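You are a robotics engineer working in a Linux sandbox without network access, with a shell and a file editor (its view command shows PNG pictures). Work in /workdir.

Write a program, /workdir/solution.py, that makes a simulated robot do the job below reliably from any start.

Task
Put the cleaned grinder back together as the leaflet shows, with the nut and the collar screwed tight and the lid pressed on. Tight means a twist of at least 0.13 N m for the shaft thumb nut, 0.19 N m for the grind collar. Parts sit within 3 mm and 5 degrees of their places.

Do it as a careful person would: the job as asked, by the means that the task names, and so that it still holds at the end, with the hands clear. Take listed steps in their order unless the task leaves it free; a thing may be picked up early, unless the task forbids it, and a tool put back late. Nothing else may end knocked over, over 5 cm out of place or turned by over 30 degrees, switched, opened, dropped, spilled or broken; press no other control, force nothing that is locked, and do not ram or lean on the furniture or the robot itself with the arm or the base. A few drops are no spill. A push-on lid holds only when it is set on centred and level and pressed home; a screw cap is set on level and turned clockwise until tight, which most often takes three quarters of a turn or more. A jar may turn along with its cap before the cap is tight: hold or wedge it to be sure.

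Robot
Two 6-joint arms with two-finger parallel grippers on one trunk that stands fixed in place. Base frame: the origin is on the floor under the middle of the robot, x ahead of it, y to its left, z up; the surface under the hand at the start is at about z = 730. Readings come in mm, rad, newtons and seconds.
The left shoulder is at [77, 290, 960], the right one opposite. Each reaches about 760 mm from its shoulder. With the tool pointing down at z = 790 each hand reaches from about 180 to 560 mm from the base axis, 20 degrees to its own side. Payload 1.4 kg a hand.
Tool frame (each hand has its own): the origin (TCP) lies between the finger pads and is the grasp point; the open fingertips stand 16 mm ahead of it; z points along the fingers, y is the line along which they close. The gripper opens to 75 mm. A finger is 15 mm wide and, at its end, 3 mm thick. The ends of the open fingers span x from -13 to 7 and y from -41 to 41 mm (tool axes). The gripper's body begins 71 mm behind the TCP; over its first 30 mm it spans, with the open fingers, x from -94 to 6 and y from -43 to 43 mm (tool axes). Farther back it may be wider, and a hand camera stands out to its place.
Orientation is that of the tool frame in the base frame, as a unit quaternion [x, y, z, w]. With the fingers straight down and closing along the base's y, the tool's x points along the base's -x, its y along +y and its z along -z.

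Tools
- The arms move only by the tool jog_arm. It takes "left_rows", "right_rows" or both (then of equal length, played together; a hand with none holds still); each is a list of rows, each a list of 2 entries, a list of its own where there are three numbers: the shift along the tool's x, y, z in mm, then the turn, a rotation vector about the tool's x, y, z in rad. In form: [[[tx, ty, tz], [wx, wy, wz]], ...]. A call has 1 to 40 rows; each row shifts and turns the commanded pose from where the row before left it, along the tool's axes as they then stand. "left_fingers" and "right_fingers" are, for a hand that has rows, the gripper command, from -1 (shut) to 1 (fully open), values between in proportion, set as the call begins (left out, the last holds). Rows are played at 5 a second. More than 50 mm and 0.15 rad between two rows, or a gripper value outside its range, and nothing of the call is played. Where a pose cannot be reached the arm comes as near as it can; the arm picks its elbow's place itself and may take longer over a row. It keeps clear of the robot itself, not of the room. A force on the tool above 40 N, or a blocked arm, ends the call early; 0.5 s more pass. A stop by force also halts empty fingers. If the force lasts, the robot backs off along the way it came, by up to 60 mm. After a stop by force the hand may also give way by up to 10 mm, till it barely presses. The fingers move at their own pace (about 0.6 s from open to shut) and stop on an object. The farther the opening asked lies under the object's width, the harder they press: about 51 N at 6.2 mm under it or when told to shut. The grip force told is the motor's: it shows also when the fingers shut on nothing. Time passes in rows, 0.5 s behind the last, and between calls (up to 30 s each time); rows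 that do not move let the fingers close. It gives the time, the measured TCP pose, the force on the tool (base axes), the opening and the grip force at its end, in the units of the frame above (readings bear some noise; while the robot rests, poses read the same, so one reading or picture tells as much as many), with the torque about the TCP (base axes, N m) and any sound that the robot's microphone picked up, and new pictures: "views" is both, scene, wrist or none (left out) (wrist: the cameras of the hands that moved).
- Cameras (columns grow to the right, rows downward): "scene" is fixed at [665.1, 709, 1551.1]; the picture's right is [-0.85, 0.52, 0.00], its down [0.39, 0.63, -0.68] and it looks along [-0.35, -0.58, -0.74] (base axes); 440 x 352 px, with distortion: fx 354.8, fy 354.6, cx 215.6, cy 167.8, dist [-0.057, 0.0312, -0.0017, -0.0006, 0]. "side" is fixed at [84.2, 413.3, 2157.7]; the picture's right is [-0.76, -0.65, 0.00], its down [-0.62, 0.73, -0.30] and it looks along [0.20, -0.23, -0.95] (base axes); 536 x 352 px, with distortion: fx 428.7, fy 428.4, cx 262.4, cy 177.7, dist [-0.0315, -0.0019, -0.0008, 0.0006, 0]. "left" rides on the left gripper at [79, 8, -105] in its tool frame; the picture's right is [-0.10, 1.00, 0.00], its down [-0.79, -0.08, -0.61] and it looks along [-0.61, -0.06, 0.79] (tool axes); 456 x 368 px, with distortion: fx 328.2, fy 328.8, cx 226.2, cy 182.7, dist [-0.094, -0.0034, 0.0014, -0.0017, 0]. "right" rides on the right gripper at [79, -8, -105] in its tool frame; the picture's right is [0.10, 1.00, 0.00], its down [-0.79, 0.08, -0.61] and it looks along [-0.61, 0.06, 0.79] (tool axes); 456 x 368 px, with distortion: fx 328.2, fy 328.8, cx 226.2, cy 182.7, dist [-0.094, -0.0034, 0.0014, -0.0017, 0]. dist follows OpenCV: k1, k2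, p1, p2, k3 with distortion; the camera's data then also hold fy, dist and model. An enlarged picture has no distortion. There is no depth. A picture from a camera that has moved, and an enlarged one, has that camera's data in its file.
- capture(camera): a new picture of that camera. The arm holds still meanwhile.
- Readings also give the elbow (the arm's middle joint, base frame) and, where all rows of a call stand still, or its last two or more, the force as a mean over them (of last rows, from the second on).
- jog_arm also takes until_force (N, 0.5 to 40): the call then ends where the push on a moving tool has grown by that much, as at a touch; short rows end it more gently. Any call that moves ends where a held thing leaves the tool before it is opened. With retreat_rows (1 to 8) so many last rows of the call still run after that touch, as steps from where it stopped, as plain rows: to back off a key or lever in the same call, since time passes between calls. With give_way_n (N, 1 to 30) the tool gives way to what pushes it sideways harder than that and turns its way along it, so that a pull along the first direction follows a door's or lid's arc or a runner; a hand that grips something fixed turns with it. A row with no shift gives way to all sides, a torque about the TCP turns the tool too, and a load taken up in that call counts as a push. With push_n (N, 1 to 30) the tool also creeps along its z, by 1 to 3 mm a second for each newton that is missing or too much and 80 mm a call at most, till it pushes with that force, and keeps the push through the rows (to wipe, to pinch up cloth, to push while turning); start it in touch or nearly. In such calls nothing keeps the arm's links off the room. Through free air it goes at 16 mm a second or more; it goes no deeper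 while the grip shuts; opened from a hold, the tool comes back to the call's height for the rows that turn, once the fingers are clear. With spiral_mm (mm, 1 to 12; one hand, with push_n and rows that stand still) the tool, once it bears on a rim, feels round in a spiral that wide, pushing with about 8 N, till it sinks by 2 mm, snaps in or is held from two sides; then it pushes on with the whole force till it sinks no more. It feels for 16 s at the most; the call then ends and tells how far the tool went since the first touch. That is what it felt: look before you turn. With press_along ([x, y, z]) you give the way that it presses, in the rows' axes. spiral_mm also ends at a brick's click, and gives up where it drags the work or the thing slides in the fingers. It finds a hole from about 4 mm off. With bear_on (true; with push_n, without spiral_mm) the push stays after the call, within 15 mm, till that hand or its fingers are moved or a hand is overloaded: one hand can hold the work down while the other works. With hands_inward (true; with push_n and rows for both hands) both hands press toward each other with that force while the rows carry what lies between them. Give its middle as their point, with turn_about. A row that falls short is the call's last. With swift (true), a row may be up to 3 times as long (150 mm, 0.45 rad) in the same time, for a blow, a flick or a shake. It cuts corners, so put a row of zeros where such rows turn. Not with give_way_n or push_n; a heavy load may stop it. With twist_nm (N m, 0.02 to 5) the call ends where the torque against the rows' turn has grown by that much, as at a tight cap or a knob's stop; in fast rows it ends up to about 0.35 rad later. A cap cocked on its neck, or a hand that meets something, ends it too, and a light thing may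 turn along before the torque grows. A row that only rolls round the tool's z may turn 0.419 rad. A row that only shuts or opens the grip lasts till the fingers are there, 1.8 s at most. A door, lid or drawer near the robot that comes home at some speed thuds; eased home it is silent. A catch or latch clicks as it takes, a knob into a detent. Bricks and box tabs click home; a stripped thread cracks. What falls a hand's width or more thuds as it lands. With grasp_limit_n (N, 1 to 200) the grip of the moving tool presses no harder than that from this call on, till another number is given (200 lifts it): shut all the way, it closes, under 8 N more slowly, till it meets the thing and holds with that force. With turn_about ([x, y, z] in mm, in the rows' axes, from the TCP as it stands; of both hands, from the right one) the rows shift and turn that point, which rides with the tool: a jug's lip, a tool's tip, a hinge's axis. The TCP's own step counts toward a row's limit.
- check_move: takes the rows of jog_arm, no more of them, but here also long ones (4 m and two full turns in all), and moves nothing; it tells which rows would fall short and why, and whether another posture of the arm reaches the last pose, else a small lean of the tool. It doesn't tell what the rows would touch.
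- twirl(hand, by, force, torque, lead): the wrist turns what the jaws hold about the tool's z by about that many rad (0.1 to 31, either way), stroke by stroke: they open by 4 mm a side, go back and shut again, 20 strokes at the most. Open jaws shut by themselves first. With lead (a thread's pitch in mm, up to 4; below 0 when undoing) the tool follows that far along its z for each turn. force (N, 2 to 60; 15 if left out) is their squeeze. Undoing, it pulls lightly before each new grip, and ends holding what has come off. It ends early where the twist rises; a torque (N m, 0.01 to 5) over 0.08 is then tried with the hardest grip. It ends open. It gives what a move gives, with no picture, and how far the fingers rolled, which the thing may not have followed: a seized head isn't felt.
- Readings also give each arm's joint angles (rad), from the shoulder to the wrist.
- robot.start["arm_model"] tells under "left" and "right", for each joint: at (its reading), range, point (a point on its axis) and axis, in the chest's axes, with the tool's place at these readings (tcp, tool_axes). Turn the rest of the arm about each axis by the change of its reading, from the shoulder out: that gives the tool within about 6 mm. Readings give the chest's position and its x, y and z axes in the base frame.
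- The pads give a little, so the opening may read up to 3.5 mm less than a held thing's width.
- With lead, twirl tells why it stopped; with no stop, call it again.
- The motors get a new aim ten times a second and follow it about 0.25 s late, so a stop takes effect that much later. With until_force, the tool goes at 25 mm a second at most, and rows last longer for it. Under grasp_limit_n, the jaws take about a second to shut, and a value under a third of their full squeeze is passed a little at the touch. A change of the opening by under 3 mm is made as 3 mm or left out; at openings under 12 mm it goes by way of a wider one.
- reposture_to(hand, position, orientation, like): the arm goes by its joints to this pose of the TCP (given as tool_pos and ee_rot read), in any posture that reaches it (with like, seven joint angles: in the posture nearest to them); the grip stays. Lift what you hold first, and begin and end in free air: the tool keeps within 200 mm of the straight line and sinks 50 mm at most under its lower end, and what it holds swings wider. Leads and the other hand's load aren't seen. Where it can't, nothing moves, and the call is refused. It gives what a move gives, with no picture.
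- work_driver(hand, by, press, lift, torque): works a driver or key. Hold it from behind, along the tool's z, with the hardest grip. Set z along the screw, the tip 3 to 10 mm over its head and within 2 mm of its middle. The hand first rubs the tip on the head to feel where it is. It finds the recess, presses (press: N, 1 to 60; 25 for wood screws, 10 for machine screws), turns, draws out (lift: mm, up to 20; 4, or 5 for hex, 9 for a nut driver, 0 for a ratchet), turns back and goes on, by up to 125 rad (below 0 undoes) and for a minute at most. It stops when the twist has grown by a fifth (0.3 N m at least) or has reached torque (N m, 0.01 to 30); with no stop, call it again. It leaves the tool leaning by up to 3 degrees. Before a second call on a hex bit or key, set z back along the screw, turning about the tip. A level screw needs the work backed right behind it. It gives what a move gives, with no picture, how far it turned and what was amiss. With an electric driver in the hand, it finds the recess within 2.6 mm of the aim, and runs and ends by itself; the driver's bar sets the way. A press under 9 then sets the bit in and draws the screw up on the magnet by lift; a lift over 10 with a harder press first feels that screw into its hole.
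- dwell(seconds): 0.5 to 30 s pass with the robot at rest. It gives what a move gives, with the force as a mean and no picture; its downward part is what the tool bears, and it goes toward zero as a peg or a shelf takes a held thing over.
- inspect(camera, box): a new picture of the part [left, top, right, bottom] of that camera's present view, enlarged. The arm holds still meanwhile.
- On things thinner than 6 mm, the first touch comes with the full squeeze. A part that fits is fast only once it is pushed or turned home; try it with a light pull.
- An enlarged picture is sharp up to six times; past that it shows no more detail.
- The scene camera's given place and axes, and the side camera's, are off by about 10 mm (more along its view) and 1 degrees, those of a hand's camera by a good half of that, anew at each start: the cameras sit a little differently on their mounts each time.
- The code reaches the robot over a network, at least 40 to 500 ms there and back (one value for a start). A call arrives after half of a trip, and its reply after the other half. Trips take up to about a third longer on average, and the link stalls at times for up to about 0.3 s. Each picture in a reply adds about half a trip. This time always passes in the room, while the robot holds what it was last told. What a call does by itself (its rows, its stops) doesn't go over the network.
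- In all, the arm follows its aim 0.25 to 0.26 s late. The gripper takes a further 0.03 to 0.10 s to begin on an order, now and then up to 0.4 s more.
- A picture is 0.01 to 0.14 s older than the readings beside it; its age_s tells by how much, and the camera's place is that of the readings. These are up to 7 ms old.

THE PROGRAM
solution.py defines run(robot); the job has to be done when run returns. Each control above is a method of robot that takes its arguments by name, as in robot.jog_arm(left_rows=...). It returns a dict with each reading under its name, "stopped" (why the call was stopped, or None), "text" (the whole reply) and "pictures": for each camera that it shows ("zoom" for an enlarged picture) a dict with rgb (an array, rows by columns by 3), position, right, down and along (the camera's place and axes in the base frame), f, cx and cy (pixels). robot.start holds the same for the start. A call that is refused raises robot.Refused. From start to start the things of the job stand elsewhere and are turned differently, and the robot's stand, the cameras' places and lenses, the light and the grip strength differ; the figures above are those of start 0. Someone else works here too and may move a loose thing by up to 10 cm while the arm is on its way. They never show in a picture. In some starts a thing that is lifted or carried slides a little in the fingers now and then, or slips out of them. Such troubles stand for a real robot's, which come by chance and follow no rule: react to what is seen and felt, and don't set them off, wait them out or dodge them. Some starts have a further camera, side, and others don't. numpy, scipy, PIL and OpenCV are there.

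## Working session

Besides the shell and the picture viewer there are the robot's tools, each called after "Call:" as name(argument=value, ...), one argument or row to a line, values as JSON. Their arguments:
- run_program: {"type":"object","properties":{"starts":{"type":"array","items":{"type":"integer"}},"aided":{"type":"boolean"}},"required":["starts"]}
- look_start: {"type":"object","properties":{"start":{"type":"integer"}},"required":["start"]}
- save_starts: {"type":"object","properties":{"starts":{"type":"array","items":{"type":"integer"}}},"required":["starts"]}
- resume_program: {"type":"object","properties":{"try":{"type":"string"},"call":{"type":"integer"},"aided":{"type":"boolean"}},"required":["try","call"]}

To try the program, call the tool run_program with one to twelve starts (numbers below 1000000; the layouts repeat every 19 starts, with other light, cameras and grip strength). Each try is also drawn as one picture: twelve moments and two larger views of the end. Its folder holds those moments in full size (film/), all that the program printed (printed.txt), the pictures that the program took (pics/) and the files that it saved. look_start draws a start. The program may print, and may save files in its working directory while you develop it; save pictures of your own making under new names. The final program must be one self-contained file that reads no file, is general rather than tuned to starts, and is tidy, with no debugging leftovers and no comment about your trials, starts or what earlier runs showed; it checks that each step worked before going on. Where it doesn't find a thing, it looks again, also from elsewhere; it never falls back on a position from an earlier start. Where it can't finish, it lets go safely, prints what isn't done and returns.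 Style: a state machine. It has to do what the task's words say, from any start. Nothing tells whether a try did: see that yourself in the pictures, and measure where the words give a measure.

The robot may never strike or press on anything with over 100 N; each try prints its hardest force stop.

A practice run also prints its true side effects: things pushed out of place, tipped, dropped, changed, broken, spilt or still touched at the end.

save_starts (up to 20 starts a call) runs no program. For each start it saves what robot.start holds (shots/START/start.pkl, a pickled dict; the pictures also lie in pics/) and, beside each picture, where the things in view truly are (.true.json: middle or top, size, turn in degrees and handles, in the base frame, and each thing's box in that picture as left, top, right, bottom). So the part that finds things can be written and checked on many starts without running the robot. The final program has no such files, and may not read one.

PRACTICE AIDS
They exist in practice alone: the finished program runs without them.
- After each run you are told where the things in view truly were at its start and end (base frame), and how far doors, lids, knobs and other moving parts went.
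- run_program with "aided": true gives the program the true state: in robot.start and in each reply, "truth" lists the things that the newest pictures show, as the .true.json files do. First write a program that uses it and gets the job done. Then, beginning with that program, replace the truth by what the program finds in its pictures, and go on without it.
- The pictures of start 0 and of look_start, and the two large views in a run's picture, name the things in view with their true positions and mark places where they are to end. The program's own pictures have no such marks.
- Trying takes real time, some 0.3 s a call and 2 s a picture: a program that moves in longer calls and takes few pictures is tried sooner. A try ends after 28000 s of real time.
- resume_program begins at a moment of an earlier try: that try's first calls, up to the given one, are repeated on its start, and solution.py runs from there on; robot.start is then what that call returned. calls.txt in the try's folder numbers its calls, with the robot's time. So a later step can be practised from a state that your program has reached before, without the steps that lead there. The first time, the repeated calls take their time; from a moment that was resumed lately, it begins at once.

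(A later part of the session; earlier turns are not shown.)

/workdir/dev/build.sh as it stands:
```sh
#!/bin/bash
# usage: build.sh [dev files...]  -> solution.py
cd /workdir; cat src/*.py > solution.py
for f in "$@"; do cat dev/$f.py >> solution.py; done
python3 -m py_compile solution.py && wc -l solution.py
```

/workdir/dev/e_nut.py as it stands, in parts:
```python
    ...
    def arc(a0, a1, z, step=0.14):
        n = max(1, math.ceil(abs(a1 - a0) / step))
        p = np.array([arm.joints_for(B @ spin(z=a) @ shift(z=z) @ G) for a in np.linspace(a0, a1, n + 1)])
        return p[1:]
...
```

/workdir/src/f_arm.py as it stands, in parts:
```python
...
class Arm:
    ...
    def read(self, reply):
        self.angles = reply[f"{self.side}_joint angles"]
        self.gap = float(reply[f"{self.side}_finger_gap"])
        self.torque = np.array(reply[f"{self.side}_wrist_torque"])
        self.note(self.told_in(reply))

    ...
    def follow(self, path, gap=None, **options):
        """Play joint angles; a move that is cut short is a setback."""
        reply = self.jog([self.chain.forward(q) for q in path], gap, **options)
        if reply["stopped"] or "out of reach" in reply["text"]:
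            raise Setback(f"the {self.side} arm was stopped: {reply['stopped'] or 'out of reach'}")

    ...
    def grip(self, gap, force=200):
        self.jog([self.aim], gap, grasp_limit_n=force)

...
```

```bash
cd /workdir; cat dev/dbg.py dev/e_common.py dev/e_asm.py dev/e_nut.py
```

```text
# ======== debugging hooks (not part of the final program)
import pickle, time, os, traceback
np.set_printoptions(precision=2, suppress=True, linewidth=200)
NAMES = {"body": "blue grinder body", "cup": "catch cup", "chute": "grinder chute", "sweeper": "brass sweeper", "cone": "cone burr", "spacer": "white spacer", "nut": "shaft thumb nut", "spring": "carrier spring", "carrier": "red burr carrier", "ring": "ring burr", "collar": "grind collar", "guard": "orange bean guard", "hopper": "blue hopper", "bellows": "rubber bellows", "lid": "walnut bellows lid"}
DBG = dict(n=0, truth=None, calls=0, t=0, log=[], t0=time.time(), text=False)
_print = print
def print(*a):
    with open('dbg.txt', 'a') as f: _print(*a, file=f)
def say(*a): print(*a); _print(*a)
class Spy:
    def __init__(s, r): s._r = r; s.start = r.start; s.Refused = r.Refused; DBG['truth'] = r.start.get('truth'); DBG['last'] = r.start
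    def __getattr__(s, name):
        f = getattr(s._r, name)
        def call(**k):
            DBG['calls'] += 1
            o = f(**k); DBG['t'] = o.get('time', DBG['t']); DBG['last'] = o
            if o.get('truth'): DBG['truth'] = o['truth']
            extra = [l for l in o['text'].split('\n') if l.strip() and not l.startswith(('left_', 'right_', 'chest', 'time', 'picture', 'truth', 'left joints allow', 'right joints allow'))]
            if name not in ('inspect', 'capture', 'check_move') and (extra and DBG['text'] or o.get('stopped') or any(w in o['text'] for w in ('sound', 'reach', 'thud', 'click', 'crack'))):
                print('   [%d %s]' % (DBG['calls'], name), ' | '.join(extra)[:400], 'STOP:%s' % o['stopped'] if o.get('stopped') else '')
            return o
        return call
def stamp(): return '[c%d t%.0f r%.0f]' % (DBG['calls'], DBG['t'], time.time() - DBG['t0'])
def truth_err(thing):
    if not DBG['truth'] or thing.kind not in NAMES: return ''
    ts = [t for t in DBG['truth'] if t['name'] == NAMES[thing.kind]]
    if not ts: return 'no truth'
    m = apply(thing.frame, (38.7, 0, 87)) if thing.kind == 'body' else thing.middle
    t = min(ts, key=lambda t: norm(m - t['centre']))
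    return 'err %s tilt %.1f/%s' % (np.round(m - t['centre'], 1), angle_between(thing.frame[:3, 2], UP) / DEG, t.get('tilt'))
def mark(view, shape, frame, covers, colour):
    if not hasattr(view, 'canvas'):
        view.canvas = cv2.resize(np.ascontiguousarray(view.rgb[..., ::-1]), None, fx=1.5, fy=1.5, interpolation=cv2.INTER_CUBIC); DBG['n'] += 1; view.n = DBG['n']; view.label = ''
    p, _ = view.edges(shape, frame, covers)
    for u in view.project(apply(frame, p)): cv2.circle(view.canvas, tuple(((u + 0.5) * 24 - 8).astype(int)), 12, colour, -1, cv2.LINE_AA, 4)
def flush(view, label):
    view.label += ' ' + label
    im = np.ascontiguousarray(view.canvas[::-1, ::-1] if getattr(view, 'flip', True) else view.canvas).copy(); cv2.putText(im, '%d%s' % (view.n, view.label), (3, 20), 0, 0.7, (0, 255, 255), 2)
    os.makedirs('dbg', exist_ok=True); cv2.imwrite('dbg/%03d.jpg' % view.n, im, [1, 90])
_fit = Bench.fit
def fit_dbg(self, view, camera, thing, shape=None, covers=None, **k):
    before = thing.frame; rel0 = inverse(camera.frame) @ before
    r = _fit(self, view, camera, thing, shape, covers, **k)
    view.frame = camera.frame
    mark(view, shape or thing.shape, thing.frame, self.covers(thing) if covers is None else covers, (0, 255, 0) if r else (0, 0, 255))
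    flush(view, '%s:%s' % (thing.kind, '%.2f' % r.score if r else 'X'))
    c = (shape or thing.shape).points.mean(axis=0) if thing.kind != 'body' else np.array([0, 0, 150.])
    d = apply(inverse(camera.frame) @ thing.frame, c) - apply(rel0, c)
    print('   pic%d %s %s %s moved(cam) %s %s' % (view.n, getattr(camera.holder, 'side', 'scene')[0], thing.kind, '%.2f/%d' % (r.score, r.count) if r else 'FAIL', np.round(d, 1), truth_err(thing)))
    DBG['log'].append(dict(n=view.n, kind=thing.kind, pic=dict(rgb=view.rgb, f=view.f, cx=view.middle[0], cy=view.middle[1], position=view.eye.copy(), right=view.frame[:3, 0], down=view.frame[:3, 1], along=view.frame[:3, 2]), frame=thing.frame, ok=bool(r), hands=[(a.gap, a.frame) for a in self.arms], things=[(t.kind, t.frame) for t in self.things], truth=DBG['truth']))
    return r
Bench.fit = fit_dbg
def shot(bench, arm, points=None, spare=10, label='shot'):
    v = bench.snap(arm, points, spare); mark(v, Shape(), np.eye(4), (), (0, 0, 0)); flush(v, label); print('   pic%d %s' % (v.n, label))
    DBG['log'].append(dict(n=v.n, kind=label, pic=dict(rgb=v.rgb, f=v.f, cx=v.middle[0], cy=v.middle[1], position=v.eye.copy(), right=v.frame[:3, 0], down=v.frame[:3, 1], along=v.frame[:3, 2]), hands=[(a.gap, a.frame) for a in bench.arms], things=[(t.kind, t.frame) for t in bench.things], truth=DBG['truth']))
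    return v
def save_log(): pickle.dump(DBG['log'], open('log.pkl', 'wb'))
def from_truth(bench, truth):
    out = {}
    for t in truth:
        kind = [k for k, n in NAMES.items() if n == t['name']]
        if not kind: continue
        kind = kind[0]; S = SHAPES[kind]; tl = 0.002 if t['tilt'] < 1 else 0.3
        if kind == 'body': F = shift(*t['centre']) @ spin(z=(t['yaw'] - 90) * DEG) @ shift(-38.7, 0, -87); sp = [5, 5, .3 if t['tilt'] < 1 else 5, tl / 3, tl / 3, 0.03]
        else:
            F = shift(*t['centre']) @ spin(z=t['yaw'] * DEG) @ shift(z=-(S.low[2] + S.high[2]) / 2); sp = [4, 4, .3 if t['tilt'] < 1 else 3, tl, tl, 0.5]
        th = bench.add(kind, F, sp); out.setdefault(kind, []).append(th)
        if kind == 'spacer' and abs(t['centre'][2] - 750) < 1: out['board'] = [bench.add('board', shift(t['centre'][0] + 20, t['centre'][1] - 375, 740), [3, 3, .1, .001, .001, .01])]
    return out
def traced(cls, name, show):
    f = getattr(cls, name)
    def g(self, *a, **k):
        t = time.process_time(); r = f(self, *a, **k); x = show(self, r, time.process_time() - t, *a, **k)
        if x is not None: print('   ' + name, x)
        return r
    setattr(cls, name, g)
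traced(Arm, 'glide', lambda s, r, t, goal, way, **k: 'miss %s bias %s' % (goal[:3, 3] - s.frame[:3, 3], s.bias))
traced(Arm, 'advance', lambda s, r, t, goal, *a, **k: 'miss %s' % (goal[:3, 3] - s.frame[:3, 3]))
traced(Arm, 'wiggle', lambda s, r, t, goal, *a, **k: 'miss %s' % (goal[:3, 3] - s.frame[:3, 3]))
traced(Arm, 'grip', lambda s, r, t, *a, **k: '%s -> %.1f' % (a, s.gap))
traced(Fitter, 'offset', lambda s, r, t, *a: '%s tilt %.1f' % (r[0], r[1] / DEG))
traced(Fitter, 'plan_grasp', lambda s, g, t, part, *a: '%.1fs %s' % (t, g and (g.arm.side, round(float(g.cost), 2), g.opening, 'pitch %.0f' % (angle_between(g.local[:3, 2], -UP) / DEG), 'pad %.1f' % apply(g.local, PAD)[2])))
class Pk(pickle.Pickler):
    def persistent_id(s, o): return 'robot' if isinstance(o, Spy) else o.__name__ if isinstance(o, type) and globals().get(o.__name__) is o else None
def checkpoint(b, tag):
    with open('cp_%s.pkl' % tag, 'wb') as f: Pk(f).dump(b)
    say('CHECKPOINT', tag, 'call', DBG['calls'], stamp())
def restore(robot, path):
    class U(pickle.Unpickler):
        def persistent_load(s, p): return robot if p == 'robot' else globals()[p]
    return U(open(path, 'rb')).load()

LIMIT = 600
class Timeout(BaseException): pass
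def watchdog(seconds):
    import threading, signal, sys
    def hard():
        print('WATCHDOG hard exit'); sys.stdout.flush(); os._exit(3)
    t = threading.Timer(seconds + 60, hard); t.daemon = True; t.start()
    try:
        def h(*a): raise Timeout()
        signal.signal(signal.SIGALRM, h); signal.alarm(int(seconds))
    except ValueError: print('no alarm')
    return t
def run(robot):
    t = watchdog(LIMIT); robot = Spy(robot)
    try: work(robot)
    except (Exception, Timeout): say(traceback.format_exc()[-900:])
    save_log(); say(stamp()); t.cancel()

LIMIT = 900
def setup(robot):
    b = Fitter(robot); b.T = from_truth(b, robot.start['truth']); b.body = b.T['body'][0]
    return b
def do(b, part, depth=None):
    print('==', part.kind, stamp())
    arm = b.take(part, lambda arms: b.plan_for_seat(part, arms))
    seat = b.insert(arm, part, depth)
    if depth: return arm, seat
    b.offset(part, seat)
    b.let_go(arm, part, b.body.frame[:3, 2], RECIPES[part.kind].guide + 25)
    part.put(b.body.frame @ seat, (1, 1, 2, .04, .04, 1), b.body)
    b.compare(arm, part); b.compare(b.other(arm), part); b.offset(part, seat)
    checkpoint(b, part.kind)
def work(robot):
    b = setup(robot); L, R = b.arms; T = b.T
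    b.park(R); b.visit(L, b.body, (260, 330))
    for k in ('sweeper', 'cone', 'spacer'): do(b, T[k][0])
    arm, seat = do(b, T['nut'][0], 3); b.seat = seat
    b.compare(arm, T['nut'][0]); b.compare(b.other(arm), T['nut'][0]); b.offset(T['nut'][0], seat)
    checkpoint(b, 'nut')

def work(robot):
    b = restore(robot, '/workdir/runs/026_start7/cp_x.pkl'); L, R = b.arms; nut = b.T['nut'][0]; arm = L; DBG['text'] = False
    B = b.body.frame @ shift(z=163); way = B[:3, 2]
    def rep(tag):
        o = DBG['last']; rel = inverse(B) @ arm.frame; tr = [t for t in DBG['truth'] if 'nut' in t['name']]
        print(tag, 'yaw %.1f' % (heading(rel[:3, 1]) / DEG), 'pad', apply(rel, PAD), 'lagz %.2f' % (rotvec(arm.aim @ inverse(arm.told))[2] / DEG), 'T', arm.torque, 'gap %.1f' % arm.gap, 'F', o['left_grip_force'], 'nut', tr and tr[0]['yaw'], o.get('stopped'))
    G = inverse(B) @ arm.frame; G[:3, 3] -= apply(G, PAD); G = spin(z=-1.0) @ G
    def arc(a0, a1, z, step=0.14):
        n = max(1, math.ceil(abs(a1 - a0) / step))
        p = np.array([arm.joints_for(B @ spin(z=a) @ shift(z=z) @ G) for a in np.linspace(a0, a1, n + 1)])
        return p[1:]
    def angle(): return wrap(heading((inverse(B) @ arm.frame)[:3, 1]) - heading(G[:3, 1]))
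    arm.follow(arc(1, 0.4, 40)); arm.line_up(lambda: B @ spin(z=0.4) @ shift(z=7.5) @ G, way, 12, 0.8); arm.advance(B @ spin(z=0.4) @ shift(z=7.5) @ G)
    arm.grip(0); rep('shut'); a = 0.4
    for k in range(16):
        arm.follow(arc(a, a - 0.03, 7.5)); a -= 0.03; rep('cw')
    for k in range(14):
        arm.follow(arc(a, a + 0.04, 7.5)); a += 0.04; rep('ccw')
    for step, tw in ((0.14, 0.12), (0.05, 0.12), (0.05, 0.18)):
        arm.follow(arc(angle(), 0.9, 7.5)); rep('undone')
        arm.jog([arm.chain.forward(q) for q in arc(0.9, -0.8, 7.5, step)], twist_nm=tw); rep('twist %s %s' % (step, tw))
        arm.grip(27); arm.regain(); arm.follow(arc(angle(), 0, 7.5)); arm.grip(0)
    arm.grip(27); arm.slide(UP * 40)
    checkpoint(b, 'x')
```

```bash
cd /workdir; cat dev/m_tri.py dev/sheet.py dev/load.py; head -40 truth_all.txt; nproc; free -g
```

```text
# triangulated shape refinement from assembly logs
exec(open('/workdir/dev/load.py').read()); _g=getlog
src=open('/workdir/dev/meas.py').read(); exec(src[src.index('def draw('):]); sys.path.insert(0,'/workdir/dev'); from mont import mont
def gather(runs,kind,limit=14):
    """pairs of consecutive pictures of a part from different cameras"""
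    obs=[];poses={}
    for r in runs:
        log=_g(r); E=[e for e in log if e['kind']==kind]
        for a,b in zip(E,E[1:]):
            if b['n']==a['n']+1 and norm(a['pic']['position']-b['pic']['position'])>100 and a['ok'] and norm(a['frame'][:3,3]-b['frame'][:3,3])<6:
                key=(r,a['n'])
                if (r,a['n']-1) in poses or (r,a['n']-2) in poses or (r,a['n']-4) in poses: continue
                for e in (a,b):
                    v=View(e['pic']); v.covers=[(hand_shape(round(g)),F,0.8) for g,F in e['hands']]+[(SHAPES[k],F,0.3) for k,F in e['things'] if k not in (kind,'board')]
                    obs.append((v,key,None))
                F=b['frame']
                if not b['ok']:
                    ray=unit(F[:3,3]-a['pic']['position'])
                    F=max([refine(obs[-1][0],SHAPES[kind],shift(*(ray*d))@F,[.3,.3,.3,.01,.01,.01],widths=(3,2)) for d in range(-8,9)],key=lambda f:f.score).frame
                poses[key]=[F,F,[5,5,5,.03,.03,.2]]
    return obs,poses
def L(prof,rims=None,sides=()):
    def b(p,extra=None):
        S=Shape(0.7); P=[tuple(p[c] if isinstance(c,str) else c for c in pt) for pt in prof]
        S.lathe(P,rims=[i for i,q in enumerate(P) if q[0]] if rims is None else rims,sides=sides); return S
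    return b
def sweeper(p,extra=None):
    S=L([('ri',0),('ro',0),('ro','t'),('rh','t'),('rh','H'),('ri','H')],sides=(3,))(p)
    for a in (0,120,240): S.box((p['rh'],p['rl']),(-p['w'],p['w']),(p['t'],p['h']),spin(z=a*DEG))
    return S
def cone(p,extra=None):
    S=L([('ri',0),(14.3,0),(9.4,'H'),('ri','H')],rims=(0,3))(p)
    S.fluted(p['rb'],p['ab'],9,0.3,p['ph']); S.fluted(p['rt'],p['at'],9,p['H']); return S
M=dict(sweeper=(sweeper,dict(ri=4.5,ro=19.5,t=2.6,rh=8.6,H=12,rl=19.2,w=.85,h=5.3)),
 cone=(cone,dict(ri=4.4,H=16.8,rb=14.8,ab=.64,ph=3.34,rt=9.8,at=.41)),
 spacer=(L([('ri',0),('ro',0),('ro','H'),('ri','H')],sides=(1,)),dict(ri=4.4,ro=8.1,H=4)),
 nut=(L([('ri',0),('ro',0),('ro','zc'),('rc','H'),('ri','H')],rims=(0,1,3,4),sides=(1,)),dict(ri=4.3,ro=9,zc=11.6,rc=8.9,H=12)),
)
if __name__=='__main__':
    ims=[]
    for kind in sys.argv[2:]:
        b,par=M[kind]; obs,poses=gather(sys.argv[1].split(','),kind); print(kind,len(obs))
        par=optimise2(b,par,list(par),obs,poses,widths=(4,3,2,1.5,1.2,1.2),hold=1)
        for v,k,x in obs[:2]+obs[-2:]:
            im=draw(v,[(b(par),poses[k][0])],2); c=(v.size-v.project(apply(poses[k][0],(0,0,b(par).high[2]/2))))*2; h=int(max(80,2.6*b(par).high[0]*v.scale(poses[k][0][:3,3])))
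            ims.append(cv2.resize(cv2.getRectSubPix(im,(2*h,2*h),tuple(c)),(380,380)))
    mont(ims,4,'tmp/a.png')
import sys,glob,cv2,numpy as np
# usage: sheet.py RUN[_start] "1,2,5-8" cols scale
d=sorted(glob.glob('/workdir/runs/%s*'%sys.argv[1]))[0]; ns=[]
for p in sys.argv[2].split(','):
    a=p.split('-'); ns+=list(range(int(a[0]),int(a[-1])+1))
cols=int(sys.argv[3]) if len(sys.argv)>3 else 3; sc=float(sys.argv[4]) if len(sys.argv)>4 else 0.7
W,H=int(684*sc),int(560*sc)
ims=[cv2.resize(cv2.imread('%s/dbg/%03d.jpg'%(d,n)),(W,H),interpolation=cv2.INTER_AREA) for n in ns if glob.glob('%s/dbg/%03d.jpg'%(d,n))]
ims+=[ims[0]*0]*(-len(ims)%cols)
cv2.imwrite('/workdir/tmp/a.png',np.vstack([np.hstack(ims[i:i+cols]) for i in range(0,len(ims),cols)]))
import glob,pickle,sys,time
for f in sorted(glob.glob('/workdir/src/*.py')): exec(compile(open(f).read(),f,'exec'))
np.set_printoptions(precision=2,suppress=True,linewidth=200)
def getlog(n): return pickle.load(open(sorted(glob.glob('/workdir/runs/%s*'%n))[0]+'/log.pkl','rb'))
--- start 0
  blue grinder body    [488, 5, 827] [110, 180, 174] yaw 82 tilt 0 [740, 914] 
  blue hopper          [407, -345, 758] [57, 57, 36] yaw 101 tilt 0 [740, 776] 
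  brass sweeper        [320, 375, 746] [39, 39, 12] yaw 147 tilt 0 [740, 752] 
  carrier spring       [381, 213, 747] [9, 9, 14] yaw 127 tilt 0 [740, 754] 
  carrier spring       [420, 168, 747] [9, 9, 14] yaw 62 tilt 0 [740, 754] 
  carrier spring       [436, 204, 747] [9, 9, 14] yaw 21 tilt 0 [740, 754] 
  catch cup            [401, 115, 769] [53, 53, 58] yaw -82 tilt 0 [740, 798] 
  cone burr            [455, 465, 738] [30, 30, 17] yaw -162 tilt 0 [730, 747] 
  grind collar         [379, -141, 762] [87, 87, 45] yaw 137 tilt 0 [740, 785] 
  grinder chute        [319, 210, 757] [22, 50, 40] yaw -172 tilt 23 [729, 785] 
  orange bean guard    [535, -393, 755] [43, 43, 30] yaw -7 tilt 0 [740, 770] 
  red burr carrier     [509, 194, 752] [73, 67, 24] yaw -105 tilt 0 [740, 764] 
  ring burr            [599, 362, 750] [47, 47, 22] yaw 119 tilt 26 [726, 774] 
  rubber bellows       [596, -112, 759] [56, 56, 38] yaw -8 tilt 0 [740, 778] 
  shaft thumb nut      [499, 344, 746] [18, 18, 12] yaw -7 tilt 0 [740, 752] 
  white spacer         [414, 368, 750] [16, 16, 4] yaw -89 tilt 0 [748, 752] 
--- start 1
  blue grinder body    [506, -80, 827] [110, 180, 174] yaw 85 tilt 0 [740, 914] 
  blue hopper          [496, -428, 758] [57, 57, 36] yaw 83 tilt 0 [740, 776] 
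  brass sweeper        [427, 218, 746] [39, 39, 12] yaw -147 tilt 0 [740, 752] 
  carrier spring       [520, 150, 747] [9, 9, 14] yaw 94 tilt 0 [740, 754] 
  carrier spring       [550, 28, 747] [9, 9, 14] yaw 59 tilt 0 [740, 754] 
  carrier spring       [555, 172, 747] [9, 9, 14] yaw 82 tilt 0 [740, 754] 
  catch cup            [453, 53, 769] [53, 53, 58] yaw -115 tilt 0 [740, 798] 
  cone burr            [379, 394, 738] [30, 30, 17] yaw -122 tilt 0 [730, 747] 
  grind collar         [498, -232, 762] [87, 87, 45] yaw 31 tilt 0 [740, 785] 
  grinder chute        [649, 15, 757] [22, 50, 40] yaw -4 tilt 23 [729, 785] 
  orange bean guard    [327, -365, 752] [43, 43, 30] yaw -28 tilt 21 [727, 776] 
  red burr carrier     [598, 114, 752] [73, 67, 24] yaw -90 tilt 0 [740, 764] 
  ring burr            [629, 206, 751] [47, 47, 22] yaw 149 tilt 0 [740, 762] 
  rubber bellows       [639, -256, 759] [56, 56, 38] yaw -32 tilt 0 [740, 778] 
  shaft thumb nut      [537, 375, 736] [18, 18, 12] yaw -30 tilt 0 [730, 742] 
  white spacer         [477, 319, 750] [16, 16, 4] yaw -90 tilt 0 [748, 752] 
--- start 2
  blue grinder body    [336, -18, 822] [110, 180, 174] yaw -105 tilt 4 [729, 915] 
  blue hopper          [324, -309, 758] [57, 57, 36] yaw -168 tilt 0 [740, 776] 
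  brass sweeper        [609, 326, 746] [39, 39, 12] yaw 51 tilt 0 [740, 752] 
  carrier spring       [426, 240, 747] [9, 9, 14] yaw 47 tilt 0 [740, 754] 
  carrier spring       [435, 164, 747] [9, 9, 14] yaw -15 tilt 0 [740, 754] 
2
               total        used        free      shared  buff/cache   available
Mem:               3           0           3           0           0           3
Swap:              0           0           0
```

View /workdir/start0/pics/000_scene.png

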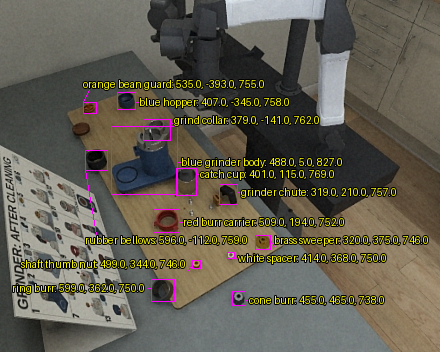

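```bash
cd /workdir; python3 - <<'E'
s=open('dev/e_nut.py').read()
s=s.replace("    arm.follow(arc(1, 0.4, 40));","    arm.grip(27); arm.follow(arc(1, 0.4, 40));")
open('dev/e_nut.py','w').write(s)
E
dev/build.sh dbg e_common e_nut; tail -5 runs/026_start7/calls.txt; tail -30 runs/026_start7/dbg.txt
```

```text
1752 solution.py
248 447.0 s jog_arm
249 448.6 s jog_arm
250 452.5 s jog_arm
251 453.7 s jog_arm
252 455.2 s jog_arm
right_joint angles: [0.009, 0.054, 0.0, 1.627, 1.412, 0.808, -1.532]
right_elbow: [93.7, -300.0, 1223.9]
left joints allow a turn about the tool's z of: [1.396, -2.793]
chest position: [0.0, -0.2, 960.0]
chest axes: [[1.0, 0.0, 0.0], [0.0, 1.0, 0.0], [0.0, 0.0, 1.0]]
stopped in row 12 (left hand): the held thing left the tool; the commanded pose is now the measured one
CHECKPOINT tight1 call 57 [c57 t420 r393]
   grip (27,) -> 27.2
   pic5 l body 0.63/861 moved(cam) [-0.9  0.8  0.5] err [ 0.3  1.2 -0. ] tilt 0.0/0
   pic5 l nut 0.82/119 moved(cam) [-0.1 -0.9  0.8] err [ 1.2  1.3 -0. ] tilt 0.7/0
   pic6 r body 0.75/685 moved(cam) [-0.2 -0.1 -0.1] err [ 0.3  1.2 -0. ] tilt 0.0/0
   pic6 r nut 0.78/134 moved(cam) [ 0.1 -0.2 -0.1] err [ 1.2  1.1 -0.2] tilt 0.6/0
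   offset [-0.28  0.03 -0.18] tilt 0.6
back yaw -82.5 pad [-0.39  1.62  7.54] lagturn [ 0.13 -0.17  0.28] T [-0.01  0.   -0.05] gap 27.2 None
   grip (0, 25) -> 18.0
turned yaw 163.9 pad [-0.5  -1.55  6.66] lagturn [-0.   -0.3  -1.08] T [ 0.01 -0.12  0.16] gap 17.6 None
   grip (27,) -> 26.8
   pic7 l body 0.67/905 moved(cam) [-0.9  1.   0.8] err [ 0.2  1.2 -0. ] tilt 0.0/0
   pic7 l nut 0.86/118 moved(cam) [-0.6 -0.   0.3] err [ 0.6  1.3 -0.3] tilt 1.0/0
   pic8 r body 0.76/689 moved(cam) [-0.  0.  0.] err [ 0.2  1.2 -0. ] tilt 0.0/0
   pic8 r nut 0.79/132 moved(cam) [-0.3  0.  -0. ] err [ 0.8  1.3 -0.2] tilt 1.1/0
   offset [ 0.02 -0.03 -0.21] tilt 1.1
back yaw -82.6 pad [-0.68  1.43  6.89] lagturn [ 0.28 -0.06  0.36] T [ 0.01  0.05 -0.03] gap 26.8 None
   grip (0, 25) -> 17.6
turned yaw 164.1 pad [-0.72 -1.77  6.19] lagturn [-0.29 -0.36 -1.18] T [-0.03 -0.19  0.16] gap 17.6 None
   grip (27,) -> 26.8
back yaw -82.9 pad [0.47 0.34 6.3 ] lagturn [0.2  0.05 0.59] T [-0.03 -0.01 -0.01] gap 26.8 None
   grip (0, 25) -> 17.6
CHECKPOINT x call 74 [c74 t455 r455]
[c74 t455 r455]
```

Call:
resume_program(
  try="026_start7",
  call=252,
  aided=true,
)

```text
start 7: the program ran to its end; ended at 526 s after 55 calls; force stops 0; side effects: none; picture: runs/028_start7/film.png
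truly, at the start (base frame, mm): blue grinder body middle [313.0, -20.0, 827.0], turned -91.0 degrees; catch cup middle [318.0, 86.0, 769.0], turned -47.0 degrees; grinder chute middle [207.0, 203.0, 757.0], turned 138.0 degrees; brass sweeper middle [211.0, 424.0, 736.0], turned 117.0 degrees; cone burr middle [363.0, 276.0, 748.0], turned -31.0 degrees; white spacer middle [325.0, 355.0, 750.0], turned -91.0 degrees; carrier spring middle [417.0, 77.0, 747.0], turned -23.0 degrees; carrier spring middle [279.0, 237.0, 747.0], turned 149.0 degrees; carrier spring middle [391.0, 110.0, 747.0], turned 26.0 degrees; red burr carrier middle [349.0, 179.0, 752.0], turned -88.0 degrees; ring burr middle [348.0, 426.0, 741.0], turned -57.0 degrees; orange bean guard middle [182.0, -314.0, 755.0], turned -90.0 degrees; blue hopper middle [266.0, -391.0, 758.0], turned 19.0 degrees; rubber bellows middle [420.0, -240.0, 759.0], turned -74.0 degrees; shaft thumb nut middle [422.0, 291.0, 746.0], turned -173.0 degrees; grind collar middle [280.0, -165.0, 762.0], turned 176.0 degrees
truly, at the end (base frame, mm): blue grinder body middle [313.0, -20.0, 827.0], turned -91.0 degrees; catch cup middle [318.0, 86.0, 769.0], turned -47.0 degrees; grinder chute middle [207.0, 203.0, 757.0], turned 138.0 degrees; brass sweeper middle [351.0, -21.0, 876.0], turned 103.0 degrees; cone burr middle [350.0, -21.0, 890.0], turned -75.0 degrees; white spacer middle [351.0, -21.0, 901.0], turned -155.0 degrees; carrier spring middle [417.0, 77.0, 747.0], turned -23.0 degrees; carrier spring middle [391.0, 110.0, 747.0], turned 26.0 degrees; red burr carrier middle [349.0, 179.0, 752.0], turned -88.0 degrees; ring burr middle [348.0, 426.0, 741.0], turned -57.0 degrees; blue hopper middle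 [266.0, -391.0, 758.0], turned 19.0 degrees; rubber bellows middle [420.0, -240.0, 759.0], turned -74.0 degrees; shaft thumb nut middle [351.0, -21.0, 909.0], turned 134.0 degrees; grind collar middle [280.0, -165.0, 762.0], turned 176.0 degrees; walnut bellows lid middle [369.0, -388.0, 749.0], turned -168.0 degrees; grinder parts board middle [336.0, -20.0, 749.0], turned -91.0 degrees
CHECKPOINT x call 55 [c55 t526 r179]
[c55 t526 r179]
```

```bash
cd /workdir; cat runs/028_start7/dbg.txt | cut -c1-200
```

```text
   grip (27,) -> 26.8
   glide miss [-0.05 -0.6   0.13] bias [-0.79 -1.62  2.62]
   advance miss [ 0.32  0.21 -0.67]
   grip (0,) -> 18.0
shut yaw -116.6 pad [-0.07 -0.67  8.28] lagz 0.06 T [-0.17  0.15  0.06] gap 18.0 F 51.1 nut 130.0 None
cw yaw -116.9 pad [-0.72 -1.4   8.  ] lagz -1.47 T [-0.2   0.09  0.13] gap 18.0 F 51.5 nut 130.0 None
cw yaw -118.0 pad [-0.11 -0.99  8.1 ] lagz -2.09 T [-0.19  0.07  0.26] gap 18.0 F 50.9 nut 130.0 None
cw yaw -119.5 pad [ 0.07 -0.77  7.89] lagz -2.35 T [-0.18  0.02  0.25] gap 17.6 F 51.0 nut 128.0 None
cw yaw -120.9 pad [-0.37 -1.16  7.9 ] lagz -2.63 T [-0.22  0.11  0.3 ] gap 17.6 F 51.0 nut 127.0 None
cw yaw -122.7 pad [ 0.07 -0.84  7.81] lagz -2.51 T [-0.27  0.1   0.29] gap 17.6 F 51.0 nut 126.0 None
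cw yaw -124.4 pad [-0.08 -0.65  7.91] lagz -2.51 T [-0.31  0.1   0.27] gap 18.0 F 50.8 nut 126.0 None
cw yaw -126.2 pad [ 0.   -0.67  7.91] lagz -2.51 T [-0.2   0.1   0.24] gap 18.0 F 51.2 nut 126.0 None
cw yaw -128.5 pad [ 0.04 -0.67  8.12] lagz -1.89 T [-0.19  0.16  0.22] gap 18.0 F 51.7 nut 126.0 None
cw yaw -130.0 pad [-0.15 -0.72  7.93] lagz -2.13 T [-0.19  0.15  0.21] gap 18.0 F 50.9 nut 125.0 None
cw yaw -131.9 pad [-0.41 -0.49  8.14] lagz -1.96 T [-0.15  0.13  0.18] gap 17.6 F 50.7 nut 125.0 None
cw yaw -134.0 pad [-0.36 -0.54  7.94] lagz -1.57 T [-0.24  0.13  0.17] gap 17.6 F 51.2 nut 125.0 None
cw yaw -135.9 pad [-0.65 -0.55  8.46] lagz -1.39 T [-0.18  0.12  0.13] gap 17.6 F 50.6 nut 125.0 None
cw yaw -137.6 pad [-0.49 -0.4   8.05] lagz -1.35 T [-0.19  0.17  0.06] gap 17.6 F 50.8 nut 125.0 None
cw yaw -139.6 pad [-0.71 -0.23  8.17] lagz -1.13 T [-0.14  0.17  0.06] gap 17.6 F 51.5 nut 125.0 None
cw yaw -141.0 pad [-0.78 -0.13  8.38] lagz -1.40 T [-0.22  0.26  0.16] gap 17.6 F 51.4 nut 125.0 None
cw yaw -142.4 pad [-0.83  0.18  8.28] lagz -1.71 T [-0.15  0.22  0.1 ] gap 17.6 F 51.1 nut 125.0 None
ccw yaw -142.2 pad [-0.97  0.1   8.29] lagz 0.37 T [-0.1   0.16 -0.04] gap 17.6 F 50.7 nut 125.0 None
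ccw yaw -141.4 pad [-1.08 -0.1   8.29] lagz 1.84 T [-0.08  0.27 -0.2 ] gap 17.6 F 51.3 nut 126.0 None
ccw yaw -138.8 pad [-1.04  0.1   8.47] lagz 1.54 T [-0.16  0.19 -0.1 ] gap 17.6 F 51.2 nut 128.0 None
ccw yaw -136.6 pad [-1.02  0.1   8.57] lagz 1.64 T [-0.21  0.4  -0.26] gap 17.6 F 50.6 nut 130.0 None
ccw yaw -134.1 pad [-0.98  0.04  8.26] lagz 1.41 T [-0.31  0.3  -0.16] gap 17.6 F 51.2 nut 133.0 None
ccw yaw -131.7 pad [-1.14 -0.05  8.26] lagz 1.32 T [-0.28  0.22 -0.14] gap 17.6 F 50.7 nut 135.0 None
ccw yaw -129.2 pad [-0.99  0.08  8.05] lagz 1.13 T [-0.29  0.12 -0.18] gap 17.6 F 50.6 nut 137.0 None
ccw yaw -126.5 pad [-2.12 -1.14  7.65] lagz 0.68 T [-0.32  0.1  -0.15] gap 17.6 F 50.7 nut 140.0 None
ccw yaw -124.3 pad [-1.11 -0.08  8.03] lagz 0.79 T [-0.4   0.18 -0.1 ] gap 17.6 F 50.8 nut 142.0 None
ccw yaw -121.9 pad [-2.31 -1.12  7.52] lagz 0.64 T [-0.36  0.07 -0.11] gap 17.6 F 50.8 nut 145.0 None
ccw yaw -119.6 pad [-1.57 -0.48  8.01] lagz 0.64 T [-0.32  0.12 -0.07] gap 17.6 F 50.6 nut 147.0 None
ccw yaw -117.3 pad [-1.32 -0.35  7.9 ] lagz 0.67 T [-0.15  0.12 -0.1 ] gap 17.6 F 51.3 nut 149.0 None
ccw yaw -115.0 pad [-1.67 -0.65  7.99] lagz 0.70 T [-0.2   0.05 -0.06] gap 17.6 F 51.0 nut 152.0 None
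ccw yaw -112.7 pad [-1.31 -0.32  7.88] lagz 0.62 T [-0.3   0.13 -0.06] gap 17.6 F 51.7 nut 154.0 None
undone yaw -88.5 pad [-1.2  -0.82  8.2 ] lagz 0.51 T [-0.34  0.   -0.04] gap 17.6 F 51.0 nut 178.0 None
   [37 jog_arm] stopped in row 7 (left hand): the torque grew by the amount asked; the commanded pose is now the measured one STOP:stopped in row 7 (left hand): the torque grew by the amount asked; th
twist 0.14 0.12 yaw -128.9 pad [-0.84 -0.08  8.22] lagz 0.00 T [-0.08  0.08 -0.07] gap 17.6 F 50.7 nut 138.0 stopped in row 7 (left hand): the torque grew by the amount asked; the commanded pose is no
   grip (27,) -> 27.6
   grip (0,) -> 18.0
undone yaw -88.0 pad [-0.51 -1.02  5.87] lagz 0.08 T [-0.5   0.03 -0.01] gap 18.0 F 51.2 nut -171.0 None
   [43 jog_arm] stopped in row 19 (left hand): the torque grew by the amount asked; the commanded pose is now the measured one STOP:stopped in row 19 (left hand): the torque grew by the amount asked; 
twist 0.05 0.12 yaw -137.0 pad [-0.21 -0.85  5.63] lagz 0.00 T [-0.15  0.18  0.05] gap 17.6 F 50.6 nut 139.0 stopped in row 19 (left hand): the torque grew by the amount asked; the commanded pose is n
   grip (27,) -> 26.8
   grip (0,) -> 18.0
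undone yaw -88.2 pad [-0.56 -0.9   5.15] lagz 0.17 T [-0.32  0.1  -0.06] gap 17.6 F 50.4 nut -171.0 None
   [49 jog_arm] stopped in row 21 (left hand): the torque grew by the amount asked; the commanded pose is now the measured one STOP:stopped in row 21 (left hand): the torque grew by the amount asked; 
twist 0.05 0.18 yaw -142.3 pad [-0.12 -0.39  4.35] lagz 0.00 T [-0.16  0.21 -0.04] gap 17.6 F 51.2 nut 134.0 stopped in row 21 (left hand): the torque grew by the amount asked; the commanded pose is n
   grip (27,) -> 27.6
   grip (0,) -> 17.6
   grip (27,) -> 26.8
CHECKPOINT x call 55 [c55 t526 r179]
[c55 t526 r179]
```

```bash
cd /workdir; awk '/^---/{s=$3} /chute/{print s, $0}' truth_all.txt; echo; awk '/^---/{s=$3} /body/{print s, $0}' truth_all.txt; echo; awk '/^---/{s=$3} !/body|chute|tilt 0|^---/{print s, $0}' truth_all.txt
```

```text
0   grinder chute        [319, 210, 757] [22, 50, 40] yaw -172 tilt 23 [729, 785] 
1   grinder chute        [649, 15, 757] [22, 50, 40] yaw -4 tilt 23 [729, 785] 
2   grinder chute        [257, 111, 741] [22, 50, 40] yaw -151 tilt 90 [730, 752] 
3   grinder chute        [260, 258, 757] [22, 50, 40] yaw 22 tilt 23 [729, 785] 
4   grinder chute        [444, 210, 761] [22, 50, 40] yaw -90 tilt 3 [740, 782] 
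5   grinder chute        [302, 195, 741] [22, 50, 40] yaw -177 tilt 90 [730, 752] 
6   grinder chute        [236, -113, 750] [22, 50, 40] yaw -88 tilt 4 [728, 771] 
7   grinder chute        [207, 203, 757] [22, 50, 40] yaw 138 tilt 23 [729, 785] 
8   grinder chute        [226, 22, 755] [22, 50, 40] yaw 134 tilt 90 [730, 780] 
9   grinder chute        [277, 129, 755] [22, 50, 40] yaw 22 tilt 90 [730, 780] 
10   grinder chute        [677, 65, 744] [22, 50, 40] yaw 138 tilt 90 [728, 760] 
11   grinder chute        [494, -8, 757] [22, 50, 40] yaw 177 tilt 23 [729, 785] 
12   grinder chute        [178, -26, 741] [22, 50, 40] yaw -30 tilt 90 [730, 752] 
13   grinder chute        [208, 222, 757] [22, 50, 40] yaw 9 tilt 23 [729, 785] 
14   grinder chute        [243, 271, 757] [22, 50, 40] yaw 176 tilt 23 [729, 785] 
15   grinder chute        [299, 52, 750] [22, 50, 40] yaw -84 tilt 4 [728, 771] 
16   grinder chute        [691, 231, 741] [22, 50, 40] yaw 160 tilt 90 [730, 752] 
17   grinder chute        [218, 66, 755] [22, 50, 40] yaw 37 tilt 90 [730, 780] 
18   grinder chute        [295, 231, 757] [22, 50, 40] yaw -6 tilt 23 [729, 785] 

0   blue grinder body    [488, 5, 827] [110, 180, 174] yaw 82 tilt 0 [740, 914] 
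1   blue grinder body    [506, -80, 827] [110, 180, 174] yaw 85 tilt 0 [740, 914] 
2   blue grinder body    [336, -18, 822] [110, 180, 174] yaw -105 tilt 4 [729, 915] 
3   blue grinder body    [286, 77, 822] [110, 180, 174] yaw -86 tilt 4 [729, 915] 
4   blue grinder body    [545, -17, 827] [110, 180, 174] yaw -114 tilt 0 [740, 914] 
5   blue grinder body    [477, 45, 827] [110, 180, 174] yaw -90 tilt 0 [740, 914] 
6   blue grinder body    [536, -187, 822] [110, 180, 174] yaw -54 tilt 4 [729, 915] 
7   blue grinder body    [313, -20, 827] [110, 180, 174] yaw -91 tilt 0 [740, 914] 
8   blue grinder body    [567, -31, 822] [110, 180, 174] yaw 8 tilt 7 [729, 915] 
9   blue grinder body    [427, -105, 827] [110, 180, 174] yaw -90 tilt 0 [740, 914] 
10   blue grinder body    [477, -5, 827] [110, 180, 174] yaw -90 tilt 0 [740, 914] 
11   blue grinder body    [377, -5, 827] [110, 180, 174] yaw -90 tilt 0 [740, 914] 
12   blue grinder body    [282, -138, 827] [110, 180, 174] yaw 86 tilt 0 [740, 914] 
13   blue grinder body    [433, 23, 827] [110, 180, 174] yaw 87 tilt 0 [740, 914] 
14   blue grinder body    [321, 93, 827] [110, 180, 174] yaw -110 tilt 0 [740, 914] 
15   blue grinder body    [434, 98, 827] [110, 180, 174] yaw -89 tilt 0 [740, 914] 
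16   blue grinder body    [448, -36, 827] [110, 180, 174] yaw 7 tilt 0 [740, 914] 
17   blue grinder body    [488, -37, 827] [110, 180, 174] yaw -122 tilt 8 [728, 926] 
18   blue grinder body    [377, -5, 827] [110, 180, 174] yaw -90 tilt 0 [740, 914] 

0   ring burr            [599, 362, 750] [47, 47, 22] yaw 119 tilt 26 [726, 774] 
1   orange bean guard    [327, -365, 752] [43, 43, 30] yaw -28 tilt 21 [727, 776] 
3   cone burr            [230, 364, 744] [30, 30, 17] yaw -80 tilt 26 [729, 760] 
5   ring burr            [446, 487, 746] [47, 47, 22] yaw -177 tilt 14 [730, 763] 
6   cone burr            [232, 196, 745] [30, 30, 17] yaw -6 tilt 30 [730, 760] 
8   brass sweeper        [231, 357, 743] [39, 39, 12] yaw -121 tilt 22 [727, 758] 
9   ring burr            [275, 185, 747] [47, 47, 22] yaw 178 tilt 16 [729, 765] 
9   rubber bellows       [618, -252, 757] [56, 56, 38] yaw -179 tilt 23 [728, 786] 
10   brass sweeper        [335, 370, 744] [39, 39, 12] yaw -123 tilt 26 [727, 761] 
10   orange bean guard    [331, -258, 752] [43, 43, 30] yaw 163 tilt 25 [728, 777] 
10   rubber bellows       [670, -220, 757] [56, 56, 38] yaw 101 tilt 21 [727, 786] 
11   brass sweeper        [221, 369, 741] [39, 39, 12] yaw 139 tilt 15 [728, 754] 
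11   orange bean guard    [227, -267, 751] [43, 43, 30] yaw 127 tilt 20 [727, 776] 
12   blue hopper          [314, -540, 755] [57, 57, 36] yaw -31 tilt 23 [723, 787] 
12   orange bean guard    [186, -364, 752] [43, 43, 30] yaw 139 tilt 21 [727, 777] 
12   ring burr            [381, 323, 748] [47, 47, 22] yaw 98 tilt 19 [729, 767] 
13   cone burr            [347, 430, 743] [30, 30, 17] yaw -149 tilt 21 [728, 759] 
13   ring burr            [518, 302, 749] [47, 47, 22] yaw -85 tilt 22 [729, 768] 
14   cone burr            [566, 379, 746] [30, 30, 17] yaw -89 tilt 38 [730, 762] 
15   brass sweeper        [285, 439, 744] [39, 39, 12] yaw -174 tilt 28 [729, 759] 
16   grind collar         [676, -52, 760] [87, 87, 45] yaw 84 tilt 11 [729, 791] 
17   cone burr            [273, 431, 744] [30, 30, 17] yaw 136 tilt 22 [728, 760] 
18   blue hopper          [226, -281, 754] [57, 57, 36] yaw 116 tilt 20 [724, 784] 
18   cone burr            [228, 294, 744] [30, 30, 17] yaw 107 tilt 24 [729, 759] 
18   orange bean guard    [247, -428, 751] [43, 43, 30] yaw -97 tilt 20 [727, 775] 
18   ring burr            [439, 425, 748] [47, 47, 22] yaw 91 tilt 20 [730, 766] 
```

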